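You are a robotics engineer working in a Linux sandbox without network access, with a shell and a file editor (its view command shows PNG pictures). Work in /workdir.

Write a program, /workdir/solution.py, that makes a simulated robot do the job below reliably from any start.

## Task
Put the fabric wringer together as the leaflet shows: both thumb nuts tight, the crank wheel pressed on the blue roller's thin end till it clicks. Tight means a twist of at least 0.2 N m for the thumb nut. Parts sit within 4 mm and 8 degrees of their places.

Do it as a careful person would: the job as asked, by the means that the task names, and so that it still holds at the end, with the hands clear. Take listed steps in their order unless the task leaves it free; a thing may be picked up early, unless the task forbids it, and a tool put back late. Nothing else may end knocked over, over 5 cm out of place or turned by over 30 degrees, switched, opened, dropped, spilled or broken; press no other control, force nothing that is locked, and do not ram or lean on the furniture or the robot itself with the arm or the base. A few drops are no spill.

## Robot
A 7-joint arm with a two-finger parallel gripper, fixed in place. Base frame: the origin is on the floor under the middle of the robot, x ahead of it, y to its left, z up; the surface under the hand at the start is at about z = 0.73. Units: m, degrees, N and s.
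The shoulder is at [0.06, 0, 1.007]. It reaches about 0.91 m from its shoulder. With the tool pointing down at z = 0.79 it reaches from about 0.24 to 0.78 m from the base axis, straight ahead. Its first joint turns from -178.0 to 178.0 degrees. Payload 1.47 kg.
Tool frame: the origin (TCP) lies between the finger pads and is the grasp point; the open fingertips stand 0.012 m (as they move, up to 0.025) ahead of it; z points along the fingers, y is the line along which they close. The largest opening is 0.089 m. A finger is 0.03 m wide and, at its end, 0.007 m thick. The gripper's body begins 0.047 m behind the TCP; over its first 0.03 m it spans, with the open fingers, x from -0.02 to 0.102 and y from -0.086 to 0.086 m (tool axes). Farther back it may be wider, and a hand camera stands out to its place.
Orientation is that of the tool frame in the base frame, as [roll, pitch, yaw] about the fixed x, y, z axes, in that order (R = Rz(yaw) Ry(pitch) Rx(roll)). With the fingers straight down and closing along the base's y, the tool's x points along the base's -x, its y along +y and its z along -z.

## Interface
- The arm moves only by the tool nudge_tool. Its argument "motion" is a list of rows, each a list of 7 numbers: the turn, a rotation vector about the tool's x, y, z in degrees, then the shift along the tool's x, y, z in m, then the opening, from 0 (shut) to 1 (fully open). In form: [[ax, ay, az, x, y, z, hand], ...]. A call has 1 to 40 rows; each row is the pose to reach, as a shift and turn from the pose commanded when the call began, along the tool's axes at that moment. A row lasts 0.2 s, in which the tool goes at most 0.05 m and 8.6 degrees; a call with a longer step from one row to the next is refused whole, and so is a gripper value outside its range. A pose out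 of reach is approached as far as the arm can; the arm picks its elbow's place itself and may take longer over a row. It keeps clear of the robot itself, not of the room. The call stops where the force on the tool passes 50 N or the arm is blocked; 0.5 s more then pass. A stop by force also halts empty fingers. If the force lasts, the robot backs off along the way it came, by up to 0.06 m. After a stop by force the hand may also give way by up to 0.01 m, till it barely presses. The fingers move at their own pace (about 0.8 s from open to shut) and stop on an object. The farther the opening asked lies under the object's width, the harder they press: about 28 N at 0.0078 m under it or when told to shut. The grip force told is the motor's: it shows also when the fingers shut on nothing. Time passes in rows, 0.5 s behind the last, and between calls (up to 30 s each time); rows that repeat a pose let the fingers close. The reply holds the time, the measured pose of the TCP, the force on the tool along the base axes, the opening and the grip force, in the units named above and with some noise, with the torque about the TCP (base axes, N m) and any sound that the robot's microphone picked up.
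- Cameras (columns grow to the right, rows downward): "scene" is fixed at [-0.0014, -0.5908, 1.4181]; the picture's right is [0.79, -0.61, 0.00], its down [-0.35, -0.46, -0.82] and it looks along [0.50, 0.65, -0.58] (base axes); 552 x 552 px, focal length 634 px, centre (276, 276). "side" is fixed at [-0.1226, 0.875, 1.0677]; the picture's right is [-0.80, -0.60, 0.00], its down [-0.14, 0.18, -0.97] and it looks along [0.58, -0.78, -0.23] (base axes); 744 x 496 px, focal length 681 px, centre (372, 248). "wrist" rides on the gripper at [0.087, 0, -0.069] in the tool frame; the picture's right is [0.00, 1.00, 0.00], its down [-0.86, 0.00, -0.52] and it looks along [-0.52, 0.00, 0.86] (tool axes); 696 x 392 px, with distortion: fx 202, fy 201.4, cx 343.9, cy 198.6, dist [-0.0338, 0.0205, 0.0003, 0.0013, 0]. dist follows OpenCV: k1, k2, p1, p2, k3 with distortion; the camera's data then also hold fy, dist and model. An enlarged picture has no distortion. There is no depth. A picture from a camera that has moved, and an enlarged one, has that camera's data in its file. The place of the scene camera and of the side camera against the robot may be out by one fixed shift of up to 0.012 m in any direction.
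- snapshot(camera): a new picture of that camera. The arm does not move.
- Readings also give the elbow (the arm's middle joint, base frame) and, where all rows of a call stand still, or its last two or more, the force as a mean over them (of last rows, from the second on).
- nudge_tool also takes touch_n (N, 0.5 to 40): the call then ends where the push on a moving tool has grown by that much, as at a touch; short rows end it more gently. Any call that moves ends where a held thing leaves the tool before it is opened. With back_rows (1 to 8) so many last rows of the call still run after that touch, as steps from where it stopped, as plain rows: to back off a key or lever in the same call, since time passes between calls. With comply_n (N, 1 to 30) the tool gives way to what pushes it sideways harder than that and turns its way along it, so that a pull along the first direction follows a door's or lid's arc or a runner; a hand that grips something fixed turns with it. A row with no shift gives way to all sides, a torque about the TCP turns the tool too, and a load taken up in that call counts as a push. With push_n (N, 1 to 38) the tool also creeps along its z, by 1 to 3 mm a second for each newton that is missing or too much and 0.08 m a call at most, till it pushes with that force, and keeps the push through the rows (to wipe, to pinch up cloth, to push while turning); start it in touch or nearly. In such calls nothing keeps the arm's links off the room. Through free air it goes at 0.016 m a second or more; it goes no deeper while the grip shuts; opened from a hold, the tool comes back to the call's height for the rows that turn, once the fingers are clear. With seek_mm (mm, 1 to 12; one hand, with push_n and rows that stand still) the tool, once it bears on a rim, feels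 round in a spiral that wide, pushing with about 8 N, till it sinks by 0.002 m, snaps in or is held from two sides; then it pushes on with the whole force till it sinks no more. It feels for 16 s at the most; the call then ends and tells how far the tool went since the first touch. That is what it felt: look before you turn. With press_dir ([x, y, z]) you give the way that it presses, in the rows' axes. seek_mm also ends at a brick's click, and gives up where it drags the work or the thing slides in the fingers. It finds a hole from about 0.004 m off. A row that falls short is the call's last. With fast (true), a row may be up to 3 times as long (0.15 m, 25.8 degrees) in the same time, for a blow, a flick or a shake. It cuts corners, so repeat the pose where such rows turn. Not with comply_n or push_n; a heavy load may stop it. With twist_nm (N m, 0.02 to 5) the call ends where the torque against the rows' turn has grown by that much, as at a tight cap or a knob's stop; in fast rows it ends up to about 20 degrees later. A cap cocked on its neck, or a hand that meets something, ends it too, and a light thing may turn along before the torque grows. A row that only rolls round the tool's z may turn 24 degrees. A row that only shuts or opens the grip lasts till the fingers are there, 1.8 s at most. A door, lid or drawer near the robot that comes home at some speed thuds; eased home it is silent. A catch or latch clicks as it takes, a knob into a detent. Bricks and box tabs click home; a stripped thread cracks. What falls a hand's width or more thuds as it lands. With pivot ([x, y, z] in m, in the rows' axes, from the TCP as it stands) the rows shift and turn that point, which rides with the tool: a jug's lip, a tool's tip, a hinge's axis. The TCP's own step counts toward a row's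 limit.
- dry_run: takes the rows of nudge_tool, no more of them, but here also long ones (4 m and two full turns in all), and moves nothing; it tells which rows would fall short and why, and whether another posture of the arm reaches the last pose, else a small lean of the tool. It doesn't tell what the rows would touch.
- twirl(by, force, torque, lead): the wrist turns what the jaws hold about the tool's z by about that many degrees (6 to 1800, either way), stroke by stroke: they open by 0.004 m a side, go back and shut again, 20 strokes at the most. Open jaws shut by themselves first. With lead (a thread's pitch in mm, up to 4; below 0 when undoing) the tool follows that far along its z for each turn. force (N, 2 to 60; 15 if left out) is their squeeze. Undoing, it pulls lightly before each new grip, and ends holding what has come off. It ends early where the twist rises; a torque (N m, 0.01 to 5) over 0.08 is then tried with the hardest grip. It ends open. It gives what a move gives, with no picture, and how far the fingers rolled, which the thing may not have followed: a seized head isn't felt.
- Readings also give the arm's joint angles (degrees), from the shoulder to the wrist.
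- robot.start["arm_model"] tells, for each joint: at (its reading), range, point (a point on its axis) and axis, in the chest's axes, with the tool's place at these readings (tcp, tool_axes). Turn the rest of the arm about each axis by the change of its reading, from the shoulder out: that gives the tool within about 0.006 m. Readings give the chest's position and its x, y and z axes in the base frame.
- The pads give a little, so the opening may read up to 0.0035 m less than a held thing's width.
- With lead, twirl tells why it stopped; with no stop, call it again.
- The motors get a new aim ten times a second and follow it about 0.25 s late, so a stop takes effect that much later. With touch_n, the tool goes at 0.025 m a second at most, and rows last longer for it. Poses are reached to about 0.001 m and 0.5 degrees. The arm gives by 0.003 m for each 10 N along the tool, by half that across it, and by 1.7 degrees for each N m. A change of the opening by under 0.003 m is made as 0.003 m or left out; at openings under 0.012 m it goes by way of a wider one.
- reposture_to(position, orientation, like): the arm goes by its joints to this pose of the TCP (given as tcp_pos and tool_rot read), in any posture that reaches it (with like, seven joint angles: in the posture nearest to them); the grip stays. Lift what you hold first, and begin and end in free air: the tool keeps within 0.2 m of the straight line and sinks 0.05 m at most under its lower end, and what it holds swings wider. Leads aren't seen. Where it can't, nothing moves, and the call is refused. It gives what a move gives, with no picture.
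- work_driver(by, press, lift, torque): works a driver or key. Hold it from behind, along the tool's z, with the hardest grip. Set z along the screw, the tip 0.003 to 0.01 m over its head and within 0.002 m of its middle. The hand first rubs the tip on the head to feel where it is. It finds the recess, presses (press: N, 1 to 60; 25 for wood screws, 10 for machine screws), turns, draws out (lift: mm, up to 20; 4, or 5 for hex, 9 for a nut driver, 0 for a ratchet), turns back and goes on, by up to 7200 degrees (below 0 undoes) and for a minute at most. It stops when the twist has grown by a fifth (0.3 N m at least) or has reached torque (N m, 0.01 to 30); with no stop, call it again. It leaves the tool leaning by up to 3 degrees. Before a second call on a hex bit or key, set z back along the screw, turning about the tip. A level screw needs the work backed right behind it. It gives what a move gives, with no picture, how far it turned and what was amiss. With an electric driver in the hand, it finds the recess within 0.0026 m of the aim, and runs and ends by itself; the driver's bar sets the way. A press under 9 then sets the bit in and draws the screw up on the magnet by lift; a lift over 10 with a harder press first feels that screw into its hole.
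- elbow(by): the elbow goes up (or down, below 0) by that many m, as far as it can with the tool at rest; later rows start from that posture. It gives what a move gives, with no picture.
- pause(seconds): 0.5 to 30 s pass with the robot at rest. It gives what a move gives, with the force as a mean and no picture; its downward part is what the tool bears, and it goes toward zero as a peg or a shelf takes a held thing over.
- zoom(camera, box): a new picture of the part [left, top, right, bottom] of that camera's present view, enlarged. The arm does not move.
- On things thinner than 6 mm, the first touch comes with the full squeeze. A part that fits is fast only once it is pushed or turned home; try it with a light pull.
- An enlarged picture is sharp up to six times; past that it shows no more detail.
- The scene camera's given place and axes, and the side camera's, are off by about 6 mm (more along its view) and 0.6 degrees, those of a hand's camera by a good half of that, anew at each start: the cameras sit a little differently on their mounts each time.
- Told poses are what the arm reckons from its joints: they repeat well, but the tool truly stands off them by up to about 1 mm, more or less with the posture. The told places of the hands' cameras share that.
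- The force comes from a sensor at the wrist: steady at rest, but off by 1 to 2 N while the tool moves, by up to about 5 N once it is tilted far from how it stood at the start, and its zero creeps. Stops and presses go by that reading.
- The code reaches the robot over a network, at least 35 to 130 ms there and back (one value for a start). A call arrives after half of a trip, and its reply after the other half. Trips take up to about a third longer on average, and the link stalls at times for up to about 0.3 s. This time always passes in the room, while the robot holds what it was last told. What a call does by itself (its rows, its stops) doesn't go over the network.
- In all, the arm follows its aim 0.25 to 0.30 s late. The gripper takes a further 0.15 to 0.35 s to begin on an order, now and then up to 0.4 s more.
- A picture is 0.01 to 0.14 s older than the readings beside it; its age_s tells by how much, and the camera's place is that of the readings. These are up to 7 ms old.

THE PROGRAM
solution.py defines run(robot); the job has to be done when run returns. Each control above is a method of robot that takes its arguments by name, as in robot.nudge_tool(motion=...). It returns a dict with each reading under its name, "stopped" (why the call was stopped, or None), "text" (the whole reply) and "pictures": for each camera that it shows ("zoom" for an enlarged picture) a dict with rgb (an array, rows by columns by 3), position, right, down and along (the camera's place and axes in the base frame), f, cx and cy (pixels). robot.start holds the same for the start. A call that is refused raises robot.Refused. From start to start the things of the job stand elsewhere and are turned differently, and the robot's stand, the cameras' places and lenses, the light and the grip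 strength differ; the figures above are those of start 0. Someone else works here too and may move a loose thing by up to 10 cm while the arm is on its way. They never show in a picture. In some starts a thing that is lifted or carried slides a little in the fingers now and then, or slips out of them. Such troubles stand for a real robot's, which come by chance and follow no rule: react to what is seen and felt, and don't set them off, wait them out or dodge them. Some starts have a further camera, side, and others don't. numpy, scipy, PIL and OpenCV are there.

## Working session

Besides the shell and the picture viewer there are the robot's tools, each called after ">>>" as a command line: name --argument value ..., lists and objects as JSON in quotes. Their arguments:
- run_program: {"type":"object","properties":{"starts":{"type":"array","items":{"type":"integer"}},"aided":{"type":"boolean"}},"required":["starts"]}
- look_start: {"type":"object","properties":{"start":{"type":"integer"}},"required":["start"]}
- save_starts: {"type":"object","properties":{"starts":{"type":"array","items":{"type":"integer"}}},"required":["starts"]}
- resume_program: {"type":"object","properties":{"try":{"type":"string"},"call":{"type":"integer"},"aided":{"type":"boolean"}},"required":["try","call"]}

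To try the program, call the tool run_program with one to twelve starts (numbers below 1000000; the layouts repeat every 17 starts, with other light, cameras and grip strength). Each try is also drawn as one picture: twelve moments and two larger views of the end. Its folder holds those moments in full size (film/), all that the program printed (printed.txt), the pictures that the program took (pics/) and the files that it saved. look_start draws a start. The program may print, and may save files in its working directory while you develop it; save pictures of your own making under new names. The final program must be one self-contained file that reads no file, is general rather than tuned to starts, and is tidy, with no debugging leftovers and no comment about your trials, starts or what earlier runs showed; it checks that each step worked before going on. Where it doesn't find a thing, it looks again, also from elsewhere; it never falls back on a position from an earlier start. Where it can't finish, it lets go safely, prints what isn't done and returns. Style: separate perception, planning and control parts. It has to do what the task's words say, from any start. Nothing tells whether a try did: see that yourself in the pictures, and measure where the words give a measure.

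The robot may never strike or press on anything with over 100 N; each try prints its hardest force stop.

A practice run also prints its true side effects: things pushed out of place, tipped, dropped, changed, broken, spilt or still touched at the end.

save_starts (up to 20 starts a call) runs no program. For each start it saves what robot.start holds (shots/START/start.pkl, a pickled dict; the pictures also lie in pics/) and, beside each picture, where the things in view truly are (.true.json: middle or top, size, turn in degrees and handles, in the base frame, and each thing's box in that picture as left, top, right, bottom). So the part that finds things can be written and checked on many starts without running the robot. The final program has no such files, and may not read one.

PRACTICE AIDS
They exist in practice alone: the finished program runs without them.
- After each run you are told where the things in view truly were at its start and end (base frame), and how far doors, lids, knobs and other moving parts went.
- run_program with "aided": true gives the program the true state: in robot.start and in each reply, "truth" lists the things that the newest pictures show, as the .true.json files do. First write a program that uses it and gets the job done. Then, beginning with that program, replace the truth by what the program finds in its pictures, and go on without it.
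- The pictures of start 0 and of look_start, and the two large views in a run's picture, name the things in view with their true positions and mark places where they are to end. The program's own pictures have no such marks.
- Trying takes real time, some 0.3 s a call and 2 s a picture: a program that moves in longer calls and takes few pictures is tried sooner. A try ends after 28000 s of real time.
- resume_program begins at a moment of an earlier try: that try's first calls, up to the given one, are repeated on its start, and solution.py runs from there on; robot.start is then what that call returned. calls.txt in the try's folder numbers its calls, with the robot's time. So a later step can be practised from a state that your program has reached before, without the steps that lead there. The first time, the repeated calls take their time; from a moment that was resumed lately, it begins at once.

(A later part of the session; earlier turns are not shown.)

View /workdir/dev/sheet.png

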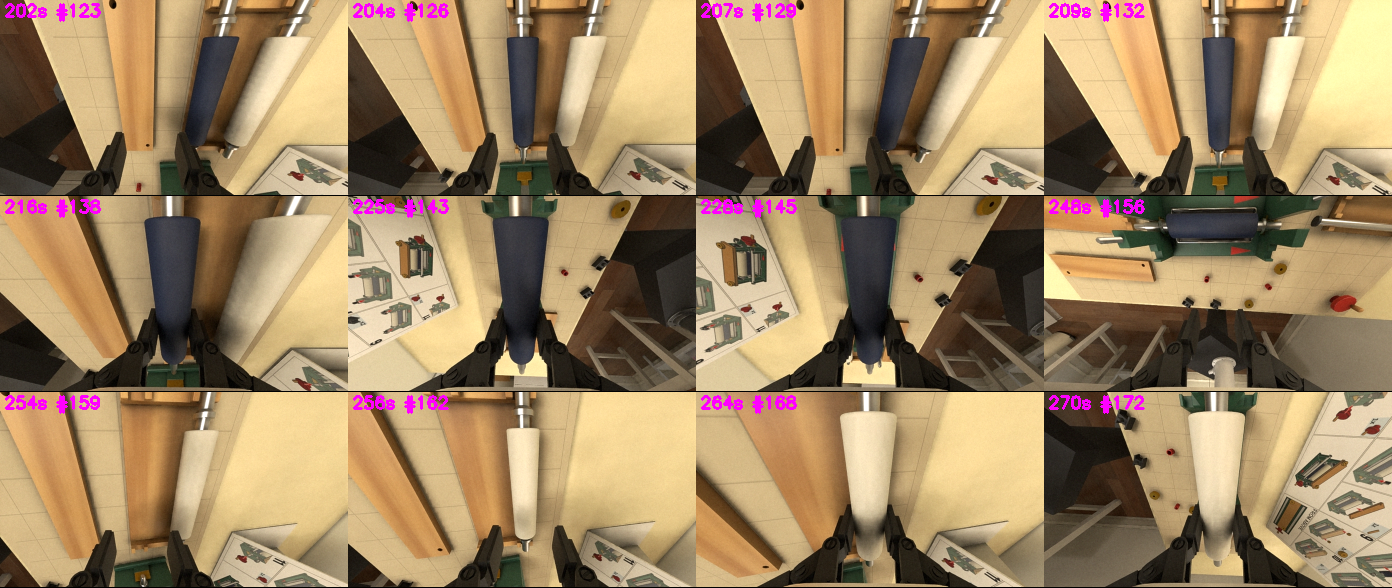

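```bash
cd /workdir && md5sum solution.py dev/solution_071.py && wc -l src/* && cat src/20_parts* src/32_find*
```

```text
cd0eb72e26217490214898bc5579ff1d  solution.py
cd0eb72e26217490214898bc5579ff1d  dev/solution_071.py
    20 src/00_head.py
   229 src/10_geom.py
   161 src/20_parts.py
   243 src/30_view.py
   203 src/32_find.py
   230 src/34_measure.py
    85 src/40_kin.py
   624 src/42_plan.py
   161 src/50_arm.py
   156 src/52_move.py
   287 src/60_scout.py
   432 src/70_job.py
  2831 total


# ======================================================================================
# The parts and the hand, drawn in millimetres
# ======================================================================================

ENDS = (1, -1)
UPRIGHT, LYING, HALF_TURN, END_FOR_END = np.eye(4), spin(Y, 90), spin(Z, 180), spin(X, 180)
FULL_OPENING = 0.0888
MAT = 9 * MM  # how thick the mat is on which the parts are laid out
BASE_PLATE = (-121, 121, -58, 58, 0, 13)
ARROWS = [pair for e in ENDS for pair in itertools.combinations(
    [(39.7, e * 36.5, 14.3), (39.7, e * 55.4, 14.3), (90, e * 46, 14.3)], 2)]
ARROW_PATCHES = Solid(plain_boxes=[(x, x + 17, e * 46 - half, e * 46 + half, 13, 14.3)
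                                   for e in ENDS for x, half in ((39, 10), (56, 7), (73, 4))])
LEDGES = np.array([13.3, 17.3, 64.5, 134]) * MM  # the base, the pan's floor, the cheeks' steps
THIN_END = (0, 0, 5, 118.5, 137.5)
KNUCKLE = np.array([(14.5, 20), (20, 34), (25.5, 49.5), (16.5, 55), (8.5, 58.5)])  # from its pivot


def frame_solid(*boxes):
    """Origin under the base's middle, x along the rollers toward the red arrows."""
    boxes = list(boxes)
    for e, s in itertools.product(ENDS, ENDS):
        cheek = (e * 98.2, e * 111.5)
        boxes += [(*cheek, s * 8.3, s * 26.6, 14, 134), (*cheek, s * 26.6, s * 56.8, 14, 64.5),
                  (*cheek, s * 26.6, s * 38.4, 64.5, 75.6),
                  (*cheek, s * 52.4, s * 56.8, 64.5, 75.5),
                  (e * 30.3, e * 81.2, s * 29.3, s * 32.1, 14, 18.6)]
    for e in ENDS:
        boxes += [(e * 94.1, e * 115.6, -15.8, 15.8, 14, 27.3),
                  (e * 81.2, e * 84, -32.1, 32.1, 14, 18.6)]
    studs = [(e * 105, e * 17.5, 3, 134, 158.8) for e in ENDS]
    return Solid(boxes, studs, ARROWS, plain_boxes=[BASE_PLATE])


def slider_solid(*peg):
    """A bearing or a pressure block: a core that runs in a cheek's slot, between two flanges."""
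    flanges = [(e * 7.85, e * 10.35, -14.8, 14.8, 0, 18) for e in ENDS]
    return Solid([*flanges, (-7.85, 7.85, -7.1, 7.1, 0, 18)], peg)


def roller_solid(*thin_end):
    collars = [(0, 0, 11, e * 86.1, e * 90.6) for e in ENDS]
    return Solid(cylinders=[(0, 0, 18, -74.7, 74.7), (0, 0, 7, -118.5, 118.5), *collars, *thin_end])


def finger_swing(opening):
    """The angle (radians) at which the links stand out that carry the fingers."""
    return math.asin((0.035465 - (FULL_OPENING - opening) / 2) / 0.055)


def fingertip(opening):
    """How far the fingertips stand ahead of the TCP."""
    return 0.055 * math.cos(finger_swing(opening)) - 0.030


def skew(width, opening):
    """By how many degrees a bar of some width is askew when it holds the fingers that far open."""
    angles = np.radians(np.arange(25))
    return np.interp(opening, width / np.cos(angles) + 30 * MM * np.tan(angles), np.degrees(angles))


@functools.lru_cache
def hand_solid(opening):
    """The room that the gripper and its camera take up, in the tool frame."""
    half, tip = opening / 2 / MM, fingertip(opening) / MM
    knuckle = KNUCKLE @ turn(Z, math.degrees(finger_swing(opening)))[:2, :2] + (35, -89.5)
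    boxes = [(-25, 25, -51, 51, -70, -47), (-37.5, 37.5, -52, 52, -154, -70),
             (-55, -31, -17, 17, -121, -84), (72, 98, -22, 22, -103, -69),
             (98, 107, -22, 22, -97, -80), (35, 84, -22, 22, -128, -98)]
    for e in ENDS:
        boxes += [(-15, 15, e * half, e * (half + 7), tip - 39, tip),
                  (-11, 11, e * (half + 7), e * (half + 12), tip - 39, tip - 8),
                  (-18, 18, e * (half + 5), e * (half + 18), tip - 54, tip - 39),
                  (-18, 18, e * 30, e * (half + 33), -99, tip - 54)]
        boxes += [(-6, 6, e * 30, e * max(a[0], b[0]), a[1], b[1])
                  for a, b in zip(knuckle, knuckle[1:])]
    return Solid(plain_boxes=boxes)


@functools.lru_cache
def hand_skin(opening):
    """Points on the hand, and round the room that the wrist may take up behind it."""
    fine, coarse = (hand_solid(opening).skin(step * MM) for step in (2.5, 6))
    wrist = Solid(plain_cylinders=[(0, 0, 55, -150, -205), (0, 0, 100, -205, -295)]).skin(14 * MM)
    return np.vstack([fine[fine[:, 2] > fingertip(opening) - 0.02], coarse, wrist])


class Kind:
    """A sort of part.

    across: its width between the fingers.  rests: the ways in which it may lie on a table, the
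    usual one first.  likenesses: the turns after which it is as good as before.  patch: for a
    long part, the length, width and height of its coloured top.  mark: what tells its ends apart.
    cradle: what it is laid out on.  room: the space to keep clear of, if more than the solid.
    """

    def __init__(self, name, solid, colour, across, rests, likenesses=(), patch=None, mark=None,
                 cradle=None, room=None):
        self.name, self.solid, self.colour, self.across = name, solid, colour, across * MM
        self.mark, self.cradle, self.room = mark, cradle, room or solid
        hull = np.vstack(self.room.hulls)
        self.rests = [shifted(rest, -Z * apply(rest, hull)[:, 2].min()) for rest in rests]
        self.round = not len(solid.low)
        self.reversible = bool(likenesses)
        self.likenesses = [like @ spin(Z, roll) for like in (UPRIGHT, *likenesses)
                           for roll in range(0, 360, 10 if self.round else 360)]
        self.patch = None if patch is None else np.array(patch) * MM
        self.skin = self.room.skin(6 * MM)


def cradle_solid(half_length, height):
    chocks = [(e * (half_length - 18), e * half_length, -22, 22, 0, height) for e in ENDS]
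    return Solid(plain_boxes=[(-half_length, half_length, -26, 26, 0, 6), *chocks])


STAND = Solid(plain_boxes=[(0, 10, -380, 380, 40, 320)])  # the leaflet, before it is leant back
BEHIND = 115 * MM  # how far behind the last of the long parts the leaflet stands
FRAME = Kind("frame", frame_solid(), "green", 14, [UPRIGHT], patch=(242, 116, 14),
             mark=Solid(lines=ARROWS, plain_boxes=[BASE_PLATE]))
BAR_SEAT = pose(134 * MM * Z)
CAPPED_FRAME = Kind("frame", frame_solid((-121, 121, -28, 28, 134, 146)), "green", 14, [UPRIGHT])
PAN_RIM = [pair for e in ENDS for pair in (((-75, e * 27.5, 16), (75, e * 27.5, 16)),
                                           ((e * 79, -23, 16), (e * 79, 23, 16)))]
PAN_WALLS = [box for e in ENDS for box in ((-79.5, 79.5, e * 25.7, e * 27.7, 0, 16),
                                           (e * 77.5, e * 79.5, -27.7, 27.7, 0, 16))]
PAN = Kind("drip pan", Solid(lines=PAN_RIM, plain_boxes=[(-79.5, 79.5, -27.7, 27.7, 0, 16)]),
           "steel", 56, [UPRIGHT], [HALF_TURN], patch=(159, 55, 16),
           room=Solid(plain_boxes=[(-79.5, 79.5, -27.7, 27.7, 0, 3), *PAN_WALLS]))
BAR = Kind("top bar", Solid([(-121, 121, -28, 28, 0, 12)],
                            rings=[(e * 105, e * 17.5, 3.8, 12) for e in ENDS]),
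           "wood", 56, [UPRIGHT], [HALF_TURN], patch=(242, 56, 12))
BAR_DIAGONALS = [Solid(plain_cylinders=[(e * 105, e * y, 3.3, 11.9, 12) for e in ENDS])
                 for y in (17.5, -17.5)]  # where its holes show: right side up, and overturned
BLUE_ROLLER = Kind("blue roller", roller_solid(THIN_END), "blue", 35.6, [LYING],
                   patch=(150, 36, 25), mark=Solid(cylinders=[THIN_END]),
                   cradle=cradle_solid(112, 34))
WHITE_ROLLER = Kind("white roller", roller_solid(), "white", 35.6, [LYING], [END_FOR_END],
                    patch=(150, 36, 25), cradle=cradle_solid(112, 34))
ROD_ENDS = [(0, 0, r, e * a, e * b) for e in ENDS
            for r, a, b in ((6, 95, 115.5), (8.7, 115.5, 121))]
ROD = Kind("guide rod", Solid(cylinders=ROD_ENDS, plain_cylinders=[(0, 0, 6, -115.5, 115.5)]),
           "steel", 11.6, [LYING], [END_FOR_END], patch=(242, 12, 18), cradle=cradle_solid(86, 26))
BEARING = Kind("bearing", slider_solid(), "brass", 21, [UPRIGHT, LYING, spin(X, 90)], [HALF_TURN])
BLOCK = Kind("pressure block", slider_solid((0, 0, 3.85, 18, 26)), "black", 21,
             [UPRIGHT, LYING, spin(X, 90), spin(X, 145), spin(Y, 130)], [HALF_TURN])
PEG_OVER = shifted(END_FOR_END, 18 * MM * Z)  # a block in the same place, its peg the other way
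SPRING = Kind("spring", Solid(cylinders=[(0, 0, 6.65, 1.2, 18.8)],
                              rings=[(0, 0, 4.6, z) for z in (1.2, 18.8)], ribbed=True),
              "red", 13.6, [UPRIGHT, LYING], [shifted(END_FOR_END, 20 * MM * Z)],
              room=Solid(plain_cylinders=[(0, 0, 6.8, 0, 20)]))
NUT = Kind("thumb nut", Solid(cylinders=[(0, 0, 13.7, 4.8, 14.9), (0, 0, 7, 0, 4.8)],
                              rings=[(0, 0, 3.2, z) for z in (0, 14.9)]), "brass", 28,
           [spin(Y, tilt) for tilt in (0, 35, 60, 90, 180)])
WHEEL = Kind("crank wheel", Solid(cylinders=[(0, 0, 27.3, 19.2, 30.8), (0, 0, 13.75, 0, 19.2)]),
             "red", 55.6, [spin(Y, tilt) for tilt in (0, 55)],
             room=Solid(plain_cylinders=[(0, 0, 27.8, 19.2, 56), (0, 0, 13.75, 0, 19.2)]))
LONG_KINDS = [PAN, BAR, BLUE_ROLLER, WHITE_ROLLER, ROD]
SMALL_KINDS = [WHEEL, BEARING, NUT, BLOCK, SPRING]
PROPS = [kind.room for kind in (FRAME, *LONG_KINDS)]  # what a fallen part may come to lie on


class Item:
    """A part that has been seen somewhere, and how sure that is."""

    def __init__(self, kind, where, merit=1.0):
        self.kind, self.pose, self.merit = kind, where, merit
        self.share, self.seen_closely, self.stale = 1.0, False, False

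    @property
    def body(self):
        return self.kind.solid, self.pose

    @property
    def middle(self):
        return apply(self.pose, self.kind.solid.middle)

    def anchor(self):
        """A level pose at its middle, with x along its length."""
        return pose(self.middle, turn(Z, heading(self.pose[:3, 2 if self.kind.round else 0])))

    def surroundings(self, margin):
        """The corners of a box around it."""
        solid = self.kind.solid
        return apply(self.pose, solid.corners + margin * np.sign(solid.corners - solid.middle))

    def nearest_likeness(self, other):
        """Of the poses that look just like its own, the one turned least from another pose."""
        same = max((self.pose @ like for like in self.kind.likenesses),
                   key=lambda p: np.trace(p[:3, :3].T @ other[:3, :3]))
        if self.kind.round:
            return pose(same[:3, 3], aligning(other[:3, 2], same[:3, 2]) @ other[:3, :3])
        return same

    def clashes(self, other):
        """Whether the two can't both be there."""
        return min(a.kind.solid.distance(apply(inverse(a.pose), [b.middle]))[0]
                   for a, b in ((self, other), (other, self))) < 7 * MM


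def refine(item, views, spread, reach, screens=None):
    """The item fitted to the views; spread is along the base axes, x turned to its length.

    The last view is trusted; the others may be a little off, across the line to the last one.
    """
    anchor = item.anchor()
    unknown, held = Unknown(anchor, spread), inverse(anchor) @ item.pose
    sightings = []
    for view, hiding in zip(views, screens or [()] * len(views)):
        line = spin(Z, heading((view.eye - views[-1].eye)[:3, 3]))
        slack = [] if view is views[-1] else [Unknown(line, (0, 0.8, 0.3, 0, 0, 0)), inverse(line)]
        sightings.append(Sighting.of(view, item.kind.solid, *slack, unknown, held, screens=hiding))
    fit(sightings, reach)
    support = np.average([s.support() for s in sightings], 0, [s.share + 1e-6 for s in sightings])
    item = Item(item.kind, unknown.pose @ held, support)
    item.share = max(s.share for s in sightings)
    return item


def peaks(image, floor, gap, most):
    """Column and row of the highest spots of an image."""
    tops = np.argwhere((image > floor) & (image == ndimage.maximum_filter(image, 2 * gap + 1)))
    found = []
    for top in sorted(tops, key=lambda at: -image[tuple(at)]):
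        if all(np.abs(top[::-1] - other).max() > gap for other in found):
            found.append(top[::-1])
    return found[:most]


def overhead(centre, yaw, span, grain):
    """A camera far above a point, whose pixels are squares of that grain on the table."""
    size = round(span / grain)
    return Camera(pose(centre + 10 * Z, downward(yaw)), 10 / grain, [size / 2] * 2, [size] * 2)


def stamp(mask, rim):
    """Weights that give the mean of an image within a mask less the mean just around it."""
    around = cv2.dilate(mask, np.ones((2 * rim + 3,) * 2)) - cv2.dilate(mask, np.ones((3, 3)))
    return (mask / max(mask.sum(), 1) - around / max(around.sum(), 1)).astype(np.float32)


def long_guesses(view, kind, colour, centre, span):
    """Poses at which a patch of the part's colour, length and width shows around a centre."""
    grain = 2.5 * MM
    length, width, height = kind.patch
    centre = centre + height * Z
    colour = cv2.GaussianBlur(colour, (0, 0), max(0.3, 0.4 * grain * view.scale(centre)))
    inner = 2 * np.round(kind.patch[:2] / grain / 2).astype(int) + 1
    found = []
    for yaw in range(0, 180, 3):
        camera = overhead(centre, yaw, span, grain)
        top = view.redraw(colour, camera, centre[2])
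        within, outer = (cv2.boxFilter(top, -1, tuple(s), normalize=False)
                         for s in (inner, inner + 8))
        match = within / inner.prod() - (outer - within) / ((inner + 8).prod() - inner.prod())
        for _ in range(3):
            _, merit, _, (column, row) = cv2.minMaxLoc(match)
            found.append((merit, pose(camera.ground(column, row, centre[2]), turn(Z, yaw))))
            cv2.rectangle(match, (column - inner[0], row - inner[1] - 3),
                          (column + inner[0], row + inner[1] + 3), 0, -1)
    best = []
    for merit, where in sorted(found, key=lambda f: -f[0]):
        offsets = [np.abs(apply(inverse(other), where[:3, 3])) for other in best]
        if merit > 0.25 and all(x > 0.6 * length or y > width + 0.01 for x, y, _ in offsets):
            best.append(where)
    rest = pose(rotation=kind.rests[0][:3, :3]) if kind.round else pose(-height * Z)
    flips = [UPRIGHT] if kind.reversible else [UPRIGHT, HALF_TURN]
    return [slid @ flip @ rest for where in best[:4] for flip in flips
            for slid in slides(view, kind, colour, where, rest)]


def slides(view, kind, colour, where, rest):
    """A long part's guess moved along its length, where a patch of colour places it worst."""
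    if kind is not FRAME:
        return [where @ pose(slide * MM * X) for slide in (0, -7, 7)]
    options = [where @ pose(slide * MM * X) for slide in range(-48, 49, 6)]
    return [max(options, key=lambda at: colour_match(view, Item(kind, at @ rest), colour))]


def small_guesses(view, kind, colour, spot, height):
    """The resting poses near a spot whose silhouettes match the coloured pixels best."""
    size, margin = 72, 12
    camera = view.window(spot, 1.2 * kind.solid.radius + 12 * MM, size)
    blur = 0.4 * view.scale(spot) / camera.scale(spot)
    patch = view.redraw(cv2.GaussianBlur(colour, (0, 0), max(0.3, blur)), camera, spot[2])
    found = []
    for rest in kind.rests:
        level = abs(rest[2, 2]) > 0.99
        matches = []
        for yaw in range(0, 180 if level else 360, 400 if level and kind.round else 12):
            where = pose(height * Z, turn(Z, yaw)) @ rest
            middle = apply(where, kind.solid.middle)
            where = shifted(where, camera.ground(*camera.centre - 0.5, middle[2]) - middle)
            mask = camera.silhouette((kind.solid, where))[margin:-margin, margin:-margin]
            _, merit, _, at = cv2.minMaxLoc(cv2.matchTemplate(patch, stamp(mask, 2), cv2.TM_CCORR))
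            moved = camera.ground(*(camera.centre - 0.5 + at - margin), middle[2])
            matches.append((merit, shifted(where, moved - apply(where, kind.solid.middle))))
        found.append(max(matches, key=lambda m: m[0]))
    floor = max(0.3, 0.85 * max(merit for merit, _ in found))
    return [where for merit, where in found if merit > floor]


def colour_match(view, item, colour):
    """How much more of its colour the item's silhouette has than what lies just around it."""
    solid = item.kind.solid
    if item.kind.patch is not None and item.kind.round:
        solid = Solid(cylinders=[max(solid.cylinders / MM, key=lambda c: c[2] * (c[4] - c[3]))])
    rim = max(2, round(2.5 * MM * view.scale(item.middle)))
    return float((stamp(view.silhouette((solid, item.pose)), rim) * colour).sum())


def find(view, kinds, centre, span, known=(), hints=(), props=()):
    """What may be parts of these kinds on the surface around a centre; some may be the same thing.

    known: bodies that are already accounted for and may hide things.  hints: items to try too.
    props: the solids among the known on which a part may lie.
    """
    taken, propping = (view.silhouette(*(body for body in known if (body[0] in props) == prop))
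                       for prop in (False, True))
    taken, ground = cv2.dilate(taken, np.ones((3, 3))), np.maximum(view.colours["table"], propping)
    found = []
    for kind in kinds:
        colour = view.colours[kind.colour] * (1 - taken)
        if kind.patch is not None:
            guesses = long_guesses(view, kind, colour, centre, span)
            spread, reach = (5, 5, 6 if kind is FRAME else 2, 0, 0, 3), 7 * MM
        else:
            guesses = [where for spot in colour_spots(view, kind, colour, ground, centre, span)
                       for where in small_guesses(view, kind, colour, spot, centre[2])]
            spread, reach = (3, 3, 3, 3, 3, 8), 2.5 * MM
        for where in guesses + [hint.pose for hint in hints if hint.kind is kind]:
            item = refine(Item(kind, where), [view], spread, reach, [known])
            match = max(0, colour_match(view, item, colour))
            item.merit = math.sqrt(item.merit * item.share * match)
            if kind.mark:
                mark = Sighting.of(view, kind.mark, item.pose, screens=known)
                item.merit *= 0.7 + 0.3 * (mark.support() if mark.share > 0.5 else 0.5)
            elif kind.patch is None and where[2, 2] < 0.99:
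                item.merit *= 0.93
            found.append(item)
    return found


def colour_spots(view, kind, colour, ground, centre, span):
    """Places with a spot of the part's colour and about its size, and with ground around it."""
    grain, height = 2 * MM, centre[2] + kind.solid.middle[2]
    camera = overhead(centre, 0, span, grain)
    radius = 0.5 * kind.solid.radius / grain
    blur = max(0.3, 0.4 * grain * view.scale(centre))
    top, ground = (view.redraw(cv2.GaussianBlur(image, (0, 0), blur), camera, height)
                   for image in (colour, ground))
    spots = cv2.GaussianBlur(top, (0, 0), 0.8 * radius) - cv2.GaussianBlur(top, (0, 0), 3 * radius)
    spots *= cv2.GaussianBlur(ground, (0, 0), 3 * radius) > 0.15
    return [camera.ground(*at, height) for at in peaks(spots, 0.2, round(2 * radius), 8)]


def sifted(items, floor=0.4):
    """The likely items, best first, less those that clash with a better or a newer one."""
    kept = []
    for item in sorted(items, key=lambda i: -i.merit * (0.65 if i.stale else 1)):
        if item.merit > floor and not any(item.clashes(other) for other in kept):
            kept.append(item)
    return sorted(kept, key=lambda i: -i.merit)
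```

```bash
cd /workdir && cat src/34_measure* src/30_view*
```

```text
def depths(item, view):
    """The poses, higher and lower, at which an item would look about the same in a view."""
    ray = view.eye[:3, 3] - item.middle
    return [shifted(item.pose, ray / ray[2] * rise * MM) for rise in (0, -9, -4, 6, 14)]


def variations(item):
    """Poses around an item's: gloss and shadows mislead, and a long part may be propped up."""
    if item.kind in SMALL_KINDS:
        flipped = item.anchor() @ HALF_TURN @ inverse(item.anchor()) @ item.pose
        return [shifted(start, distance * MM * turn(Z, yaw) @ X) for distance in (3.5, 7)
                for start in (item.pose, flipped) for yaw in range(0, 360, 60)]
    anchor, rolls = item.anchor(), (0,) if item.kind.round else (0, -18, 18)
    return [anchor @ spin(Y, pitch) @ spin(X, roll) @ inverse(anchor) @ item.pose
            for roll in rolls for pitch in (-6, 6, -13, 13, 0)]


def locate(item, views, screens, height, props=()):
    """What truly lies about where an item was seen, from close views of it; or None."""
    small, best = item.kind in SMALL_KINDS, None
    kinds = [k for k in SMALL_KINDS if k.colour == item.kind.colour] if small else [item.kind]
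    centre, span = item.middle * (1, 1, 0) + height * Z, 2 * item.kind.solid.radius + 0.06
    guesses = [(guess, view) for view, hiding in zip(views, screens)
               for guess in find(view, kinds, centre, span, hiding, [item], props)
               if guess.merit > 0.4 and np.linalg.norm(guess.middle - item.middle) < 0.03]
    guesses.sort(key=lambda pair: -pair[0].merit)

    def improve(kind, starts, spread, enough=0.82):
        nonlocal best
        for start in starts:
            if best is None or best.merit < enough:
                seen = refine(Item(kind, start), views, spread, (3 if small else 6) * MM, screens)
                shares = [coloured_share(view, kind.colour, seen.body, hiding)
                          for view, hiding in zip(views, screens)]
                seen.merit *= np.minimum(1, 0.3 + np.array(shares)).mean()
                if best is None or seen.merit > best.merit + 0.03:
                    best = seen

    if not guesses:
        return None
    usual = (3, 3, 3, 4, 4, 8) if small else (5, 5, 4, 0, 0, 3)
    for guess, view in guesses[:6]:
        improve(guess.kind, depths(guess, view), usual)
    improve(best.kind, variations(best), (3, 3, 3, 8, 8, 8) if small else (6, 6, 8, 4, 4, 3))
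    if best.kind is BLOCK:
        improve(BLOCK, [best.pose @ PEG_OVER], usual, enough=1)
        if best.pose[2, 2] < -0.95:  # it wouldn't balance on its peg
            best.pose = best.pose @ PEG_OVER
    return settled(best, views, screens, height) if best.merit > 0.35 else None


def settled(item, views, screens, height):
    """A part fitted again as lying flat on the mat or the table, if that is about how it lies."""
    down, small = item.pose[:3, :3].T @ -Z, item.kind in SMALL_KINDS
    flat = down * (1, 1, 0) if item.kind.round and abs(down[2]) < 0.7 else np.round(down)
    if angle_between(down, flat) > (9 if small else 2) or np.abs(flat).sum() > 1.5:
        return item
    rotation = item.pose[:3, :3] @ aligning(flat, down)
    level = pose(item.middle - rotation @ item.kind.solid.middle, rotation)
    sunk = height - apply(level, item.kind.skin)[:, 2].min()
    if small and sunk > MAT / 2:
        sunk -= MAT
    resting = abs(sunk) < (3.5 if small else 5) * MM
    ray = views[-1].eye[:3, 3] - item.middle
    guess = Item(item.kind, shifted(level, sunk * resting * ray / ray[2]))
    found = refine(guess, views, (2, 2, 0 if resting else 2, 0, 0, 5), 2 * MM, screens)
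    return Item(item.kind, found.pose, item.merit)


def coloured_share(view, colour, body, screens):
    """How much of what ought to show of a body has a colour."""
    inner = cv2.erode(view.silhouette(body), np.ones((3, 3)))
    pixels = np.argwhere(inner)
    pixels = pixels[::1 + len(pixels) // 3000]
    rays = np.c_[(pixels[:, ::-1] + 0.5 - view.centre) / view.focal, np.ones(len(pixels))]
    depths = []
    for solid, where in [body, *screens]:
        local = inverse(where) @ view.eye
        depths.append(solid.cast(local[:3, 3], rays @ local[:3, :3].T)[0])
    shown = pixels[np.isfinite(depths[0]) & (np.argmin(depths, axis=0) == 0)]
    return float(view.colours[colour][tuple(shown.T)].sum() / max(len(shown), 1))


def shows_underside(bar, views, screens):
    """Whether there is wood where the top bar's holes ought to be, and none across from there."""
    right, wrong = (np.mean([coloured_share(view, BAR.colour, (spots, bar.pose), hiding)
                             for view, hiding in zip(views, screens)]) for spots in BAR_DIAGONALS)
    return right > wrong + 0.2


def recognise(item, view, screens, spread):
    """An item that may be partly hidden, fitted to a view and judged by edges and colour."""
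    seen = refine(item, [view], spread, 3 * MM, [screens])
    seen.merit = math.sqrt(seen.merit * coloured_share(view, seen.kind.colour, seen.body, screens))
    return seen


def in_fingers(view, load, tool, screens, spread, start=(0, 0, 0)):
    """A held part fitted to a view, in the tool frame, from a start shifted in x, z and tilt."""
    pads = pose((fingertip(load.kind.across) - 5 * MM) * Z)
    x, z, tilt = start
    unknown = Unknown(pads @ pose((x * MM, 0, z * MM), turn(Y, tilt)), spread)
    sighting = Sighting.of(view, load.kind.solid, tool, unknown, inverse(pads) @ load.pose,
                           screens=screens)
    fit([sighting], 3 * MM)
    return Item(load.kind, unknown.pose @ inverse(pads) @ load.pose, sighting.support())


class Hold:
    """How a part lay in the fingers when they had just closed, for telling later if it has slid.

    At that moment its height is known.  Later, one picture shows well that it has slid, but
    hardly whether along the fingers or across them.
    """

    RESTING, STEADY = (2.5, 0.6, 0.2, 0.3, 0.3, 1), (0.15, 0.3, 0.1, 0, 0, 0.2)
    FREE = (3, 0.3, 3, 0.3, 4, 0.3)

    def __init__(self, load, view, tool, screens):
        self.load = in_fingers(view, load, tool, screens, self.RESTING)
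        self.looks = [self.load, in_fingers(view, self.load, tool, screens, self.FREE)]

    def review(self, view, tool, screens):
        """The part as it lies in the fingers now, and whether it had better be gripped anew.

        Of a long part only the slide along its length counts: its end lies under the camera, and
        the rest is felt.  The pan mirrors too much for a picture to tell even that.  The wheel
        finds its way by feel.
        """
        steady = [in_fingers(view, look, tool, screens, self.STEADY) for look in self.looks]
        merit = max(seen.merit for seen in steady)
        if merit < 0.8 and self.load.kind is not PAN:
            starts = itertools.product((0, 4, -4), (0, 4, -4), (0, -6, 6))
            free = max((in_fingers(view, self.load, tool, screens, self.FREE, s) for s in starts),
                       key=lambda seen: round(seen.merit, 1))
            if free.merit > merit + 0.15:
                if free.kind in LONG_KINDS:
                    slide = (free.middle - self.load.middle) * X
                    return Item(free.kind, shifted(self.load.pose, slide), free.merit), False
                if free.kind is WHEEL:
                    return free if free.merit > 0.8 else steady[0], False
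                if min(self._seeming_slide(view, tool, screens, look, free)
                       for look in self.looks) > 1.3 * MM:
                    return free, True
        return steady[0], False

    @staticmethod
    def _seeming_slide(view, tool, screens, before, after):
        """How far the part's edges have moved as the camera sees them."""
        sighting = Sighting.of(view, before.kind.solid, tool @ before.pose, screens=screens)
        points, pixels, normals = sighting.trace()
        moved = view.project(apply(tool @ after.pose, sighting.points)) - pixels
        return (np.abs((moved * normals).sum(axis=1)) * points[:, 2] / view.focal).max(initial=0)


def frames_near(view, frame):
    """Poses around a former one at which the frame's green shows best, whatever is fitted in it."""
    rim = [(x, e * 50, 14) for e in ENDS for x in range(-90, 31, 12)]
    rim += [(a * 105, e * y, z) for a in ENDS for e in ENDS for y, z in ((33, 75), (45, 64))] * 2
    around = [(x, e * 70, 0) for e in ENDS for x in range(-110, 111, 22)]
    around += [(e * 135, y, 0) for e in ENDS for y in (-50, -30, 30, 50)]
    weights = np.r_[np.full(len(rim), 1 / len(rim)), np.full(len(around), -0.6 / len(around))]
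    green = cv2.GaussianBlur(view.colours["green"], (0, 0), 3 * MM * view.scale(frame[:3, 3]))
    shifts = np.array(list(itertools.product(*[range(-120, 121, 5)] * 2, [0]))) * MM
    found = []
    for yaw in range(-45, 46, 3):
        turned = frame @ spin(Z, yaw)
        pixels = view.project(apply(turned, np.array(rim + around) * MM) + shifts[:, None])
        merits = cv2.remap(green, pixels.astype(np.float32), None, cv2.INTER_LINEAR) @ weights
        found.append((merits.max(), shifted(turned, shifts[merits.argmax()])))
    best = [where for _, where in sorted(found, key=lambda f: -f[0])[:3]]
    return [where @ pose(slide * MM * X) for where in best for slide in (0, -8, 8, -16, 16)]


def frames_under_bar(view, frame):
    """Poses around a former one at which the frame would stand under something like its top bar."""
    bars = long_guesses(view, BAR, view.colours["wood"], (frame @ BAR_SEAT)[:3, 3], 0.55)
    return [Item(BAR, bar).nearest_likeness(frame) @ inverse(BAR_SEAT) for bar in bars]


class HandCamera:
    """Takes enlarged pictures with the wrist camera and learns where it truly sits on the hand."""

    def __init__(self, robot, tool):
        self.robot = robot
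        self.lens = View(robot.start["pictures"]["wrist"])
        self.told = inverse(tool) @ self.lens.told
        self.mount, self.balance = np.eye(4), None

    def at(self, tool):
        """The whole camera as it stands at a pose of the tool."""
        return Camera(tool @ self.told @ inverse(self.mount), self.lens.focal, self.lens.centre,
                      self.lens.size)

    def look(self, tool, points):
        """An enlarged picture that holds the points, as far as the camera sees them."""
        size = self.lens.size
        pixels = np.clip(self.at(tool).project(points), 0, size)
        low, high = pixels.min(axis=0), pixels.max(axis=0)
        half = size / 2 * np.clip(((high - low + 6) / size).max(), 1 / 6, 0.999)
        middle = np.clip((low + high) / 2, half + 0.1, size - half - 0.1)
        box = np.concatenate([middle - half, middle + half])
        picture = self.robot.zoom(camera="wrist", box=box.tolist())["pictures"]["zoom"]
        view = View(picture, self.mount, self.balance)
        self.balance = view.balance
        return view

    def calibrate(self, looks, frame):
        """Learns the mount from (view, hand) pairs that show the frame; returns its pose."""
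        mount = Unknown(np.eye(4), (4, 4, 4, 0.5, 0.5, 0.5))
        place = Unknown(frame, (6, 6, 4, 0, 0, 2))
        sightings = []
        for view, hand in looks:
            slack = Unknown(frame, (0.3, 0.3, 0.3, 0.03, 0.03, 0.03))
            sightings.append(Sighting(view, FRAME.solid, mount, inverse(view.told), slack,
                                      inverse(frame), place, screens=[hand]))
        for reach in (12, 9, 15, 9):
            for span in (reach, reach, 3):
                fit(sightings, span * MM)
            if min(sighting.support() for sighting in sightings) > 0.6:
                self.mount = mount.pose
                return place.pose
        return None

    def lower(self, distance):
        """Corrects the mount by a distance along the fingers."""
        eye = shifted(self.told @ inverse(self.mount), distance * Z)
        self.mount = inverse(eye) @ self.told


# ======================================================================================
# Perception
# ======================================================================================

class Camera:
    """A pinhole camera; eye is its pose, with x to the picture's right and y down."""

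    def __init__(self, eye, focal, centre, size):
        self.eye, self.focal = eye, focal
        self.centre, self.size = np.array(centre, float), np.array(size, int)

    def pixels(self, in_camera):
        return self.centre + self.focal * in_camera[..., :2] / np.maximum(in_camera[..., 2:], MM)

    def project(self, points):
        return self.pixels(apply(inverse(self.eye), points))

    def level(self, height):
        """Homography from the level plane at that height to the array of pixels."""
        lens = np.diag([self.focal, self.focal, 1.0])
        lens[:2, 2] = self.centre - 0.5
        return lens @ (inverse(self.eye) @ pose(height * Z))[:3, [0, 1, 3]]

    def ground(self, column, row, height):
        """The point at that height which shows at a pixel."""
        x, y, w = np.linalg.solve(self.level(height), [column, row, 1])
        return np.array([x / w, y / w, height])

    def scale(self, point):
        """Pixels per metre at a point."""
        return self.focal / max(apply(inverse(self.eye), point)[2], 0.02)

    def shows(self, pixels, border=4):
        return ((pixels > border) & (pixels < self.size - border)).all(axis=-1)

    def window(self, point, radius, size):
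        """A camera in the same place that shows only the surroundings of a point."""
        ray = point - self.eye[:3, 3]
        eye = pose(self.eye[:3, 3], aligning(self.eye[:3, 2], ray) @ self.eye[:3, :3])
        return Camera(eye, size / 2 / radius * np.linalg.norm(ray), [size / 2] * 2, [size] * 2)

    def redraw(self, image, camera, height):
        """What another camera would see of this one's image, were all in it at that height."""
        homography = camera.level(height) @ np.linalg.inv(self.level(height))
        return cv2.warpPerspective(image, homography, tuple(camera.size))

    def silhouette(self, *bodies):
        """Mask of the pixels that these (solid, pose) pairs cover."""
        mask = np.zeros(self.size[::-1], np.uint8)
        for solid, where in bodies:
            to_camera = inverse(self.eye) @ where
            for hull in solid.hulls:
                points = apply(to_camera, hull)
                if points[:, 2].min() > 0.01:
                    corners = ((self.pixels(points) - 0.5) * 8).astype(np.int32)
                    cv2.fillConvexPoly(mask, cv2.convexHull(corners), 1, shift=3)
        return mask


def ramp(values, low, high):
    return np.clip((values - low) / (high - low), 0, 1)


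class View(Camera):
    """A picture without distortion.

    mount corrects the place that is told for its camera.  balance is the table's colour in an
    earlier picture, which stands in when this one shows too little of the table.
    """

    def __init__(self, picture, mount=np.eye(4), balance=None):
        self.rgb = np.asarray(picture["rgb"])
        axes = squared(np.array([picture["right"], picture["down"], picture["along"]]).T)
        self.told = pose(picture["position"], axes)
        super().__init__(self.told @ inverse(mount), picture["f"], (picture["cx"], picture["cy"]),
                         self.rgb.shape[1::-1])
        self.tones = cv2.GaussianBlur(np.log(self.rgb.astype(np.float32) + 25), (0, 0), 0.9)
        self.smooth = cv2.GaussianBlur(self.rgb, (0, 0), 0.8)
        red, green, blue = np.log(self.smooth.astype(np.float32) + 8).transpose(2, 0, 1)
        self.hues = warm, cold, _ = np.array([red - green, blue - green, green])
        beige = (np.abs(warm - 0.15) < 0.2) & (np.abs(cold + 0.4) < 0.28) & (green > 4.2)
        if balance is None or beige.mean() > 0.35:
            balance = np.median(self.hues[:, beige | (not beige.any())], axis=1)
        self.balance = balance

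    def colours(self):
        """How much each pixel looks like each material, judged against the table's own colour."""
        warm, cold, light = self.hues - self.balance[:, None, None]
        step = max(12, round(self.focal / 27))
        around = cv2.resize(ndimage.median_filter(light[::step, ::step], 9), tuple(self.size))
        glint = ramp(light - np.maximum(around, 0), 0.15, 0.3) * (self.smooth[..., 0] > 245)
        plain = ramp(np.abs(warm), 0.25, 0.17)
        grey = plain * ramp(cold, 0.04, 0.11) * ramp(cold, 0.42, 0.34)
        return {
            "green": ramp(warm, -0.13, -0.25) * ramp(cold, 0.35, 0.25),
            "red": ramp(warm, 0.3, 0.5),
            "blue": ramp(cold, 0.25, 0.38) * ramp(light, -0.2, -0.4),
            "brass": np.maximum(ramp(cold, -0.28, -0.48) * ramp(warm, 0.6, 0.45), glint),
            "black": plain * ramp(light - np.maximum(around, -0.3), -0.45, -0.75)
                     * ramp(cold, -0.3, -0.1),
            "steel": grey * ramp(light, -1.3, -1.0),
            "white": grey * ramp(light, -0.35, -0.05),
            "wood": ramp(warm - cold, 0.05, 0.15) * ramp(cold, -0.5, -0.4) * ramp(warm, 0.4, 0.3)
                    * ramp(light, -0.6, -0.35),
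            "table": ramp(np.hypot(warm, cold), 0.25, 0.15) * ramp(light, -0.8, -0.55),
        }

    def layers(self):
        return np.dstack([self.tones, 0.3 * self.colours["red"].astype(np.float32)])

    def find_edges(self, pixels, normals, reach, by_red):
        """Offset along each normal of the likeliest edge within reach, and its contrast.

        by_red: the points at which only a change from red to not red counts.
        """
        offsets = np.arange(-reach - 1.5, reach + 1.6, 0.5)
        tangents = normals[:, ::-1] * (1, -1)
        line = pixels[:, None] + offsets[:, None] * normals[:, None] - 0.5
        profile = np.mean([cv2.remap(self.layers, (line + k * tangents[:, None]).astype(np.float32),
                                     None, cv2.INTER_LINEAR, borderMode=cv2.BORDER_REPLICATE)
                           for k in (-1.5, 0, 1.5)], axis=0)
        profile *= np.where(by_red[:, None, None], (0, 0, 0, 1), (1, 1, 1, 0))
        slope = np.linalg.norm(profile[:, 4:] - profile[:, :-4], axis=2)
        before, here, after = slope[:, :-2], slope[:, 1:-1], slope[:, 2:]
        offsets = offsets[3:-3]
        merit = np.where((here >= after) & (here > before),
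                         np.sqrt(here) * np.exp(-(offsets / reach) ** 2), 0)
        best = np.arange(len(pixels)), merit.argmax(axis=1)
        bend = np.minimum(before[best] - 2 * here[best] + after[best], -1e-9)
        return (offsets[best[1]] + np.clip(0.25 * (before[best] - after[best]) / bend, -0.5, 0.5),
                np.where(merit[best] > 0, here[best], 0))


class Unknown:
    """A pose to be measured: a guess, and how far off it may be (mm and degrees, own axes)."""

    def __init__(self, guess, spread):
        self.guess = guess
        self.spread = np.array(spread, float) * np.repeat([MM, math.radians(1)], 3)
        self.deviation = np.zeros(6)

    @property
    def pose(self):
        return self.guess @ twist(self.deviation * self.spread)


class Sighting:
    """A solid in a view.  The chain of poses, known or not, leads from the camera to the solid."""

    def __init__(self, view, solid, *chain, screens=()):
        self.view, self.solid, self.chain, self.screens = view, solid, chain, screens
        self.sample()

    @classmethod
    def of(cls, view, solid, *chain, **options):
        """A sighting whose chain starts at the base frame."""
        return cls(view, solid, inverse(view.eye), *chain, **options)

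    def links(self):
        poses = [link.pose if isinstance(link, Unknown) else link for link in self.chain]
        return list(itertools.accumulate(poses, np.matmul))

    def sample(self):
        """Picks the edge points that are in the picture and not behind one of the screens."""
        to_camera = self.links()[-1]
        self.scale = self.view.focal / max(apply(to_camera, self.solid.middle)[2], 0.05)
        step = max(3 / self.scale, self.solid.radius / 60)
        points, tangents, outline = self.solid.edges(inverse(to_camera)[:3, 3], step)
        in_camera = apply(to_camera, points)
        pixels = self.view.pixels(in_camera)
        rays = in_camera / np.linalg.norm(in_camera, axis=1, keepdims=True)
        keep = (self.view.shows(pixels) & (in_camera[:, 2] > 0.02)
                & (np.abs((tangents @ to_camera[:3, :3].T * rays).sum(axis=1)) < 0.97))
        for solid, where in self.screens:
            local = inverse(where) @ self.view.eye
            depth = solid.cast(local[:3, 3], rays[keep] @ local[:3, :3].T)[0]
            keep[keep] = depth > np.linalg.norm(in_camera[keep], axis=1) - 1.0 * MM
        self.share = keep.sum() / max(len(keep), 1)
        self.points, self.tangents, self.outline = points[keep], tangents[keep], outline[keep]
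        self.by_red = self.outline & self.solid.ribbed

    def trace(self):
        """Camera-frame points, pixels and picture normals of the edge points."""
        to_camera = self.links()[-1]
        points = apply(to_camera, self.points)
        pixels = self.view.pixels(points)
        along = self.view.pixels(apply(to_camera, self.points + 0.1 * MM * self.tangents)) - pixels
        along /= np.linalg.norm(along, axis=1, keepdims=True) + 1e-12
        return points, pixels, along[:, ::-1] * (-1, 1)

    def equations(self, unknowns, reach):
        """How the unknowns move each edge point, how far it has to go, and its weight."""
        points, pixels, normals = self.trace()
        reach = min(max(2.0, reach * self.scale), 45)
        offsets, contrast = self.view.find_edges(pixels, normals, reach, self.by_red)
        slant = (normals * points[:, :2]).sum(axis=1) / points[:, 2]
        pull = self.view.focal * np.c_[normals, -slant] / points[:, 2:]
        rows = np.zeros((len(points), len(unknowns), 6))
        for link, to_camera in zip(self.chain, self.links()):
            if isinstance(link, Unknown):
                local, lever = pull @ to_camera[:3, :3], apply(inverse(to_camera), points)
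                rows[:, unknowns.index(link)] = np.c_[local, np.cross(lever, local)] * link.spread
        return (rows.reshape(len(points), -1) / reach, offsets / reach,
                np.clip(contrast / 0.15, 0, 1) ** 2)

    def support(self):
        """The share of its edges that the picture shows, among those of the worst direction."""
        if len(self.points) < 12:
            return 0.0
        _, pixels, normals = self.trace()
        slack = max(1.2, (1.2 if self.solid.ribbed else 0.6) * MM * self.scale)
        offsets, contrast = self.view.find_edges(pixels, normals, 2 * slack, self.by_red)
        found = np.clip(contrast / 0.1, 0, 1) * (np.abs(offsets) < slack)
        directions = np.linalg.eigh(normals.T @ normals)[1]
        weights = (normals @ directions).T ** 4 * (1 + self.outline)
        return float((weights @ found / (weights.sum(axis=1) + 1)).min())


def fit(sightings, reach):
    """Moves the unknown poses till the solids' edges lie on the pictures' edges."""
    unknowns = list({id(link): link for s in sightings for link in s.chain
                     if isinstance(link, Unknown)}.values())
    finest = (2.0 if sightings[0].solid.ribbed else 0.6) * MM
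    for stage, span in enumerate(np.geomspace(reach, min(reach, finest), 6)):
        if stage == 3:
            for sighting in sightings:
                sighting.sample()
        blocks = [s.equations(unknowns, span) for s in sightings if len(s.points) > 3]
        if not blocks:
            return
        rows, offsets, trust = (np.concatenate(part) for part in zip(*blocks))
        deviations = np.concatenate([u.deviation for u in unknowns])
        change = np.zeros(len(deviations))
        for _ in range(6):
            weights = 2 * trust / (1 + ((offsets - rows @ change) / 0.35) ** 2) ** 2
            change = np.linalg.solve(rows.T @ (rows * weights[:, None]) + np.eye(len(change)),
                                     rows.T @ (weights * offsets) - deviations)
        for unknown, step in zip(unknowns, change.reshape(-1, 6)):
            unknown.deviation = unknown.deviation + step
```

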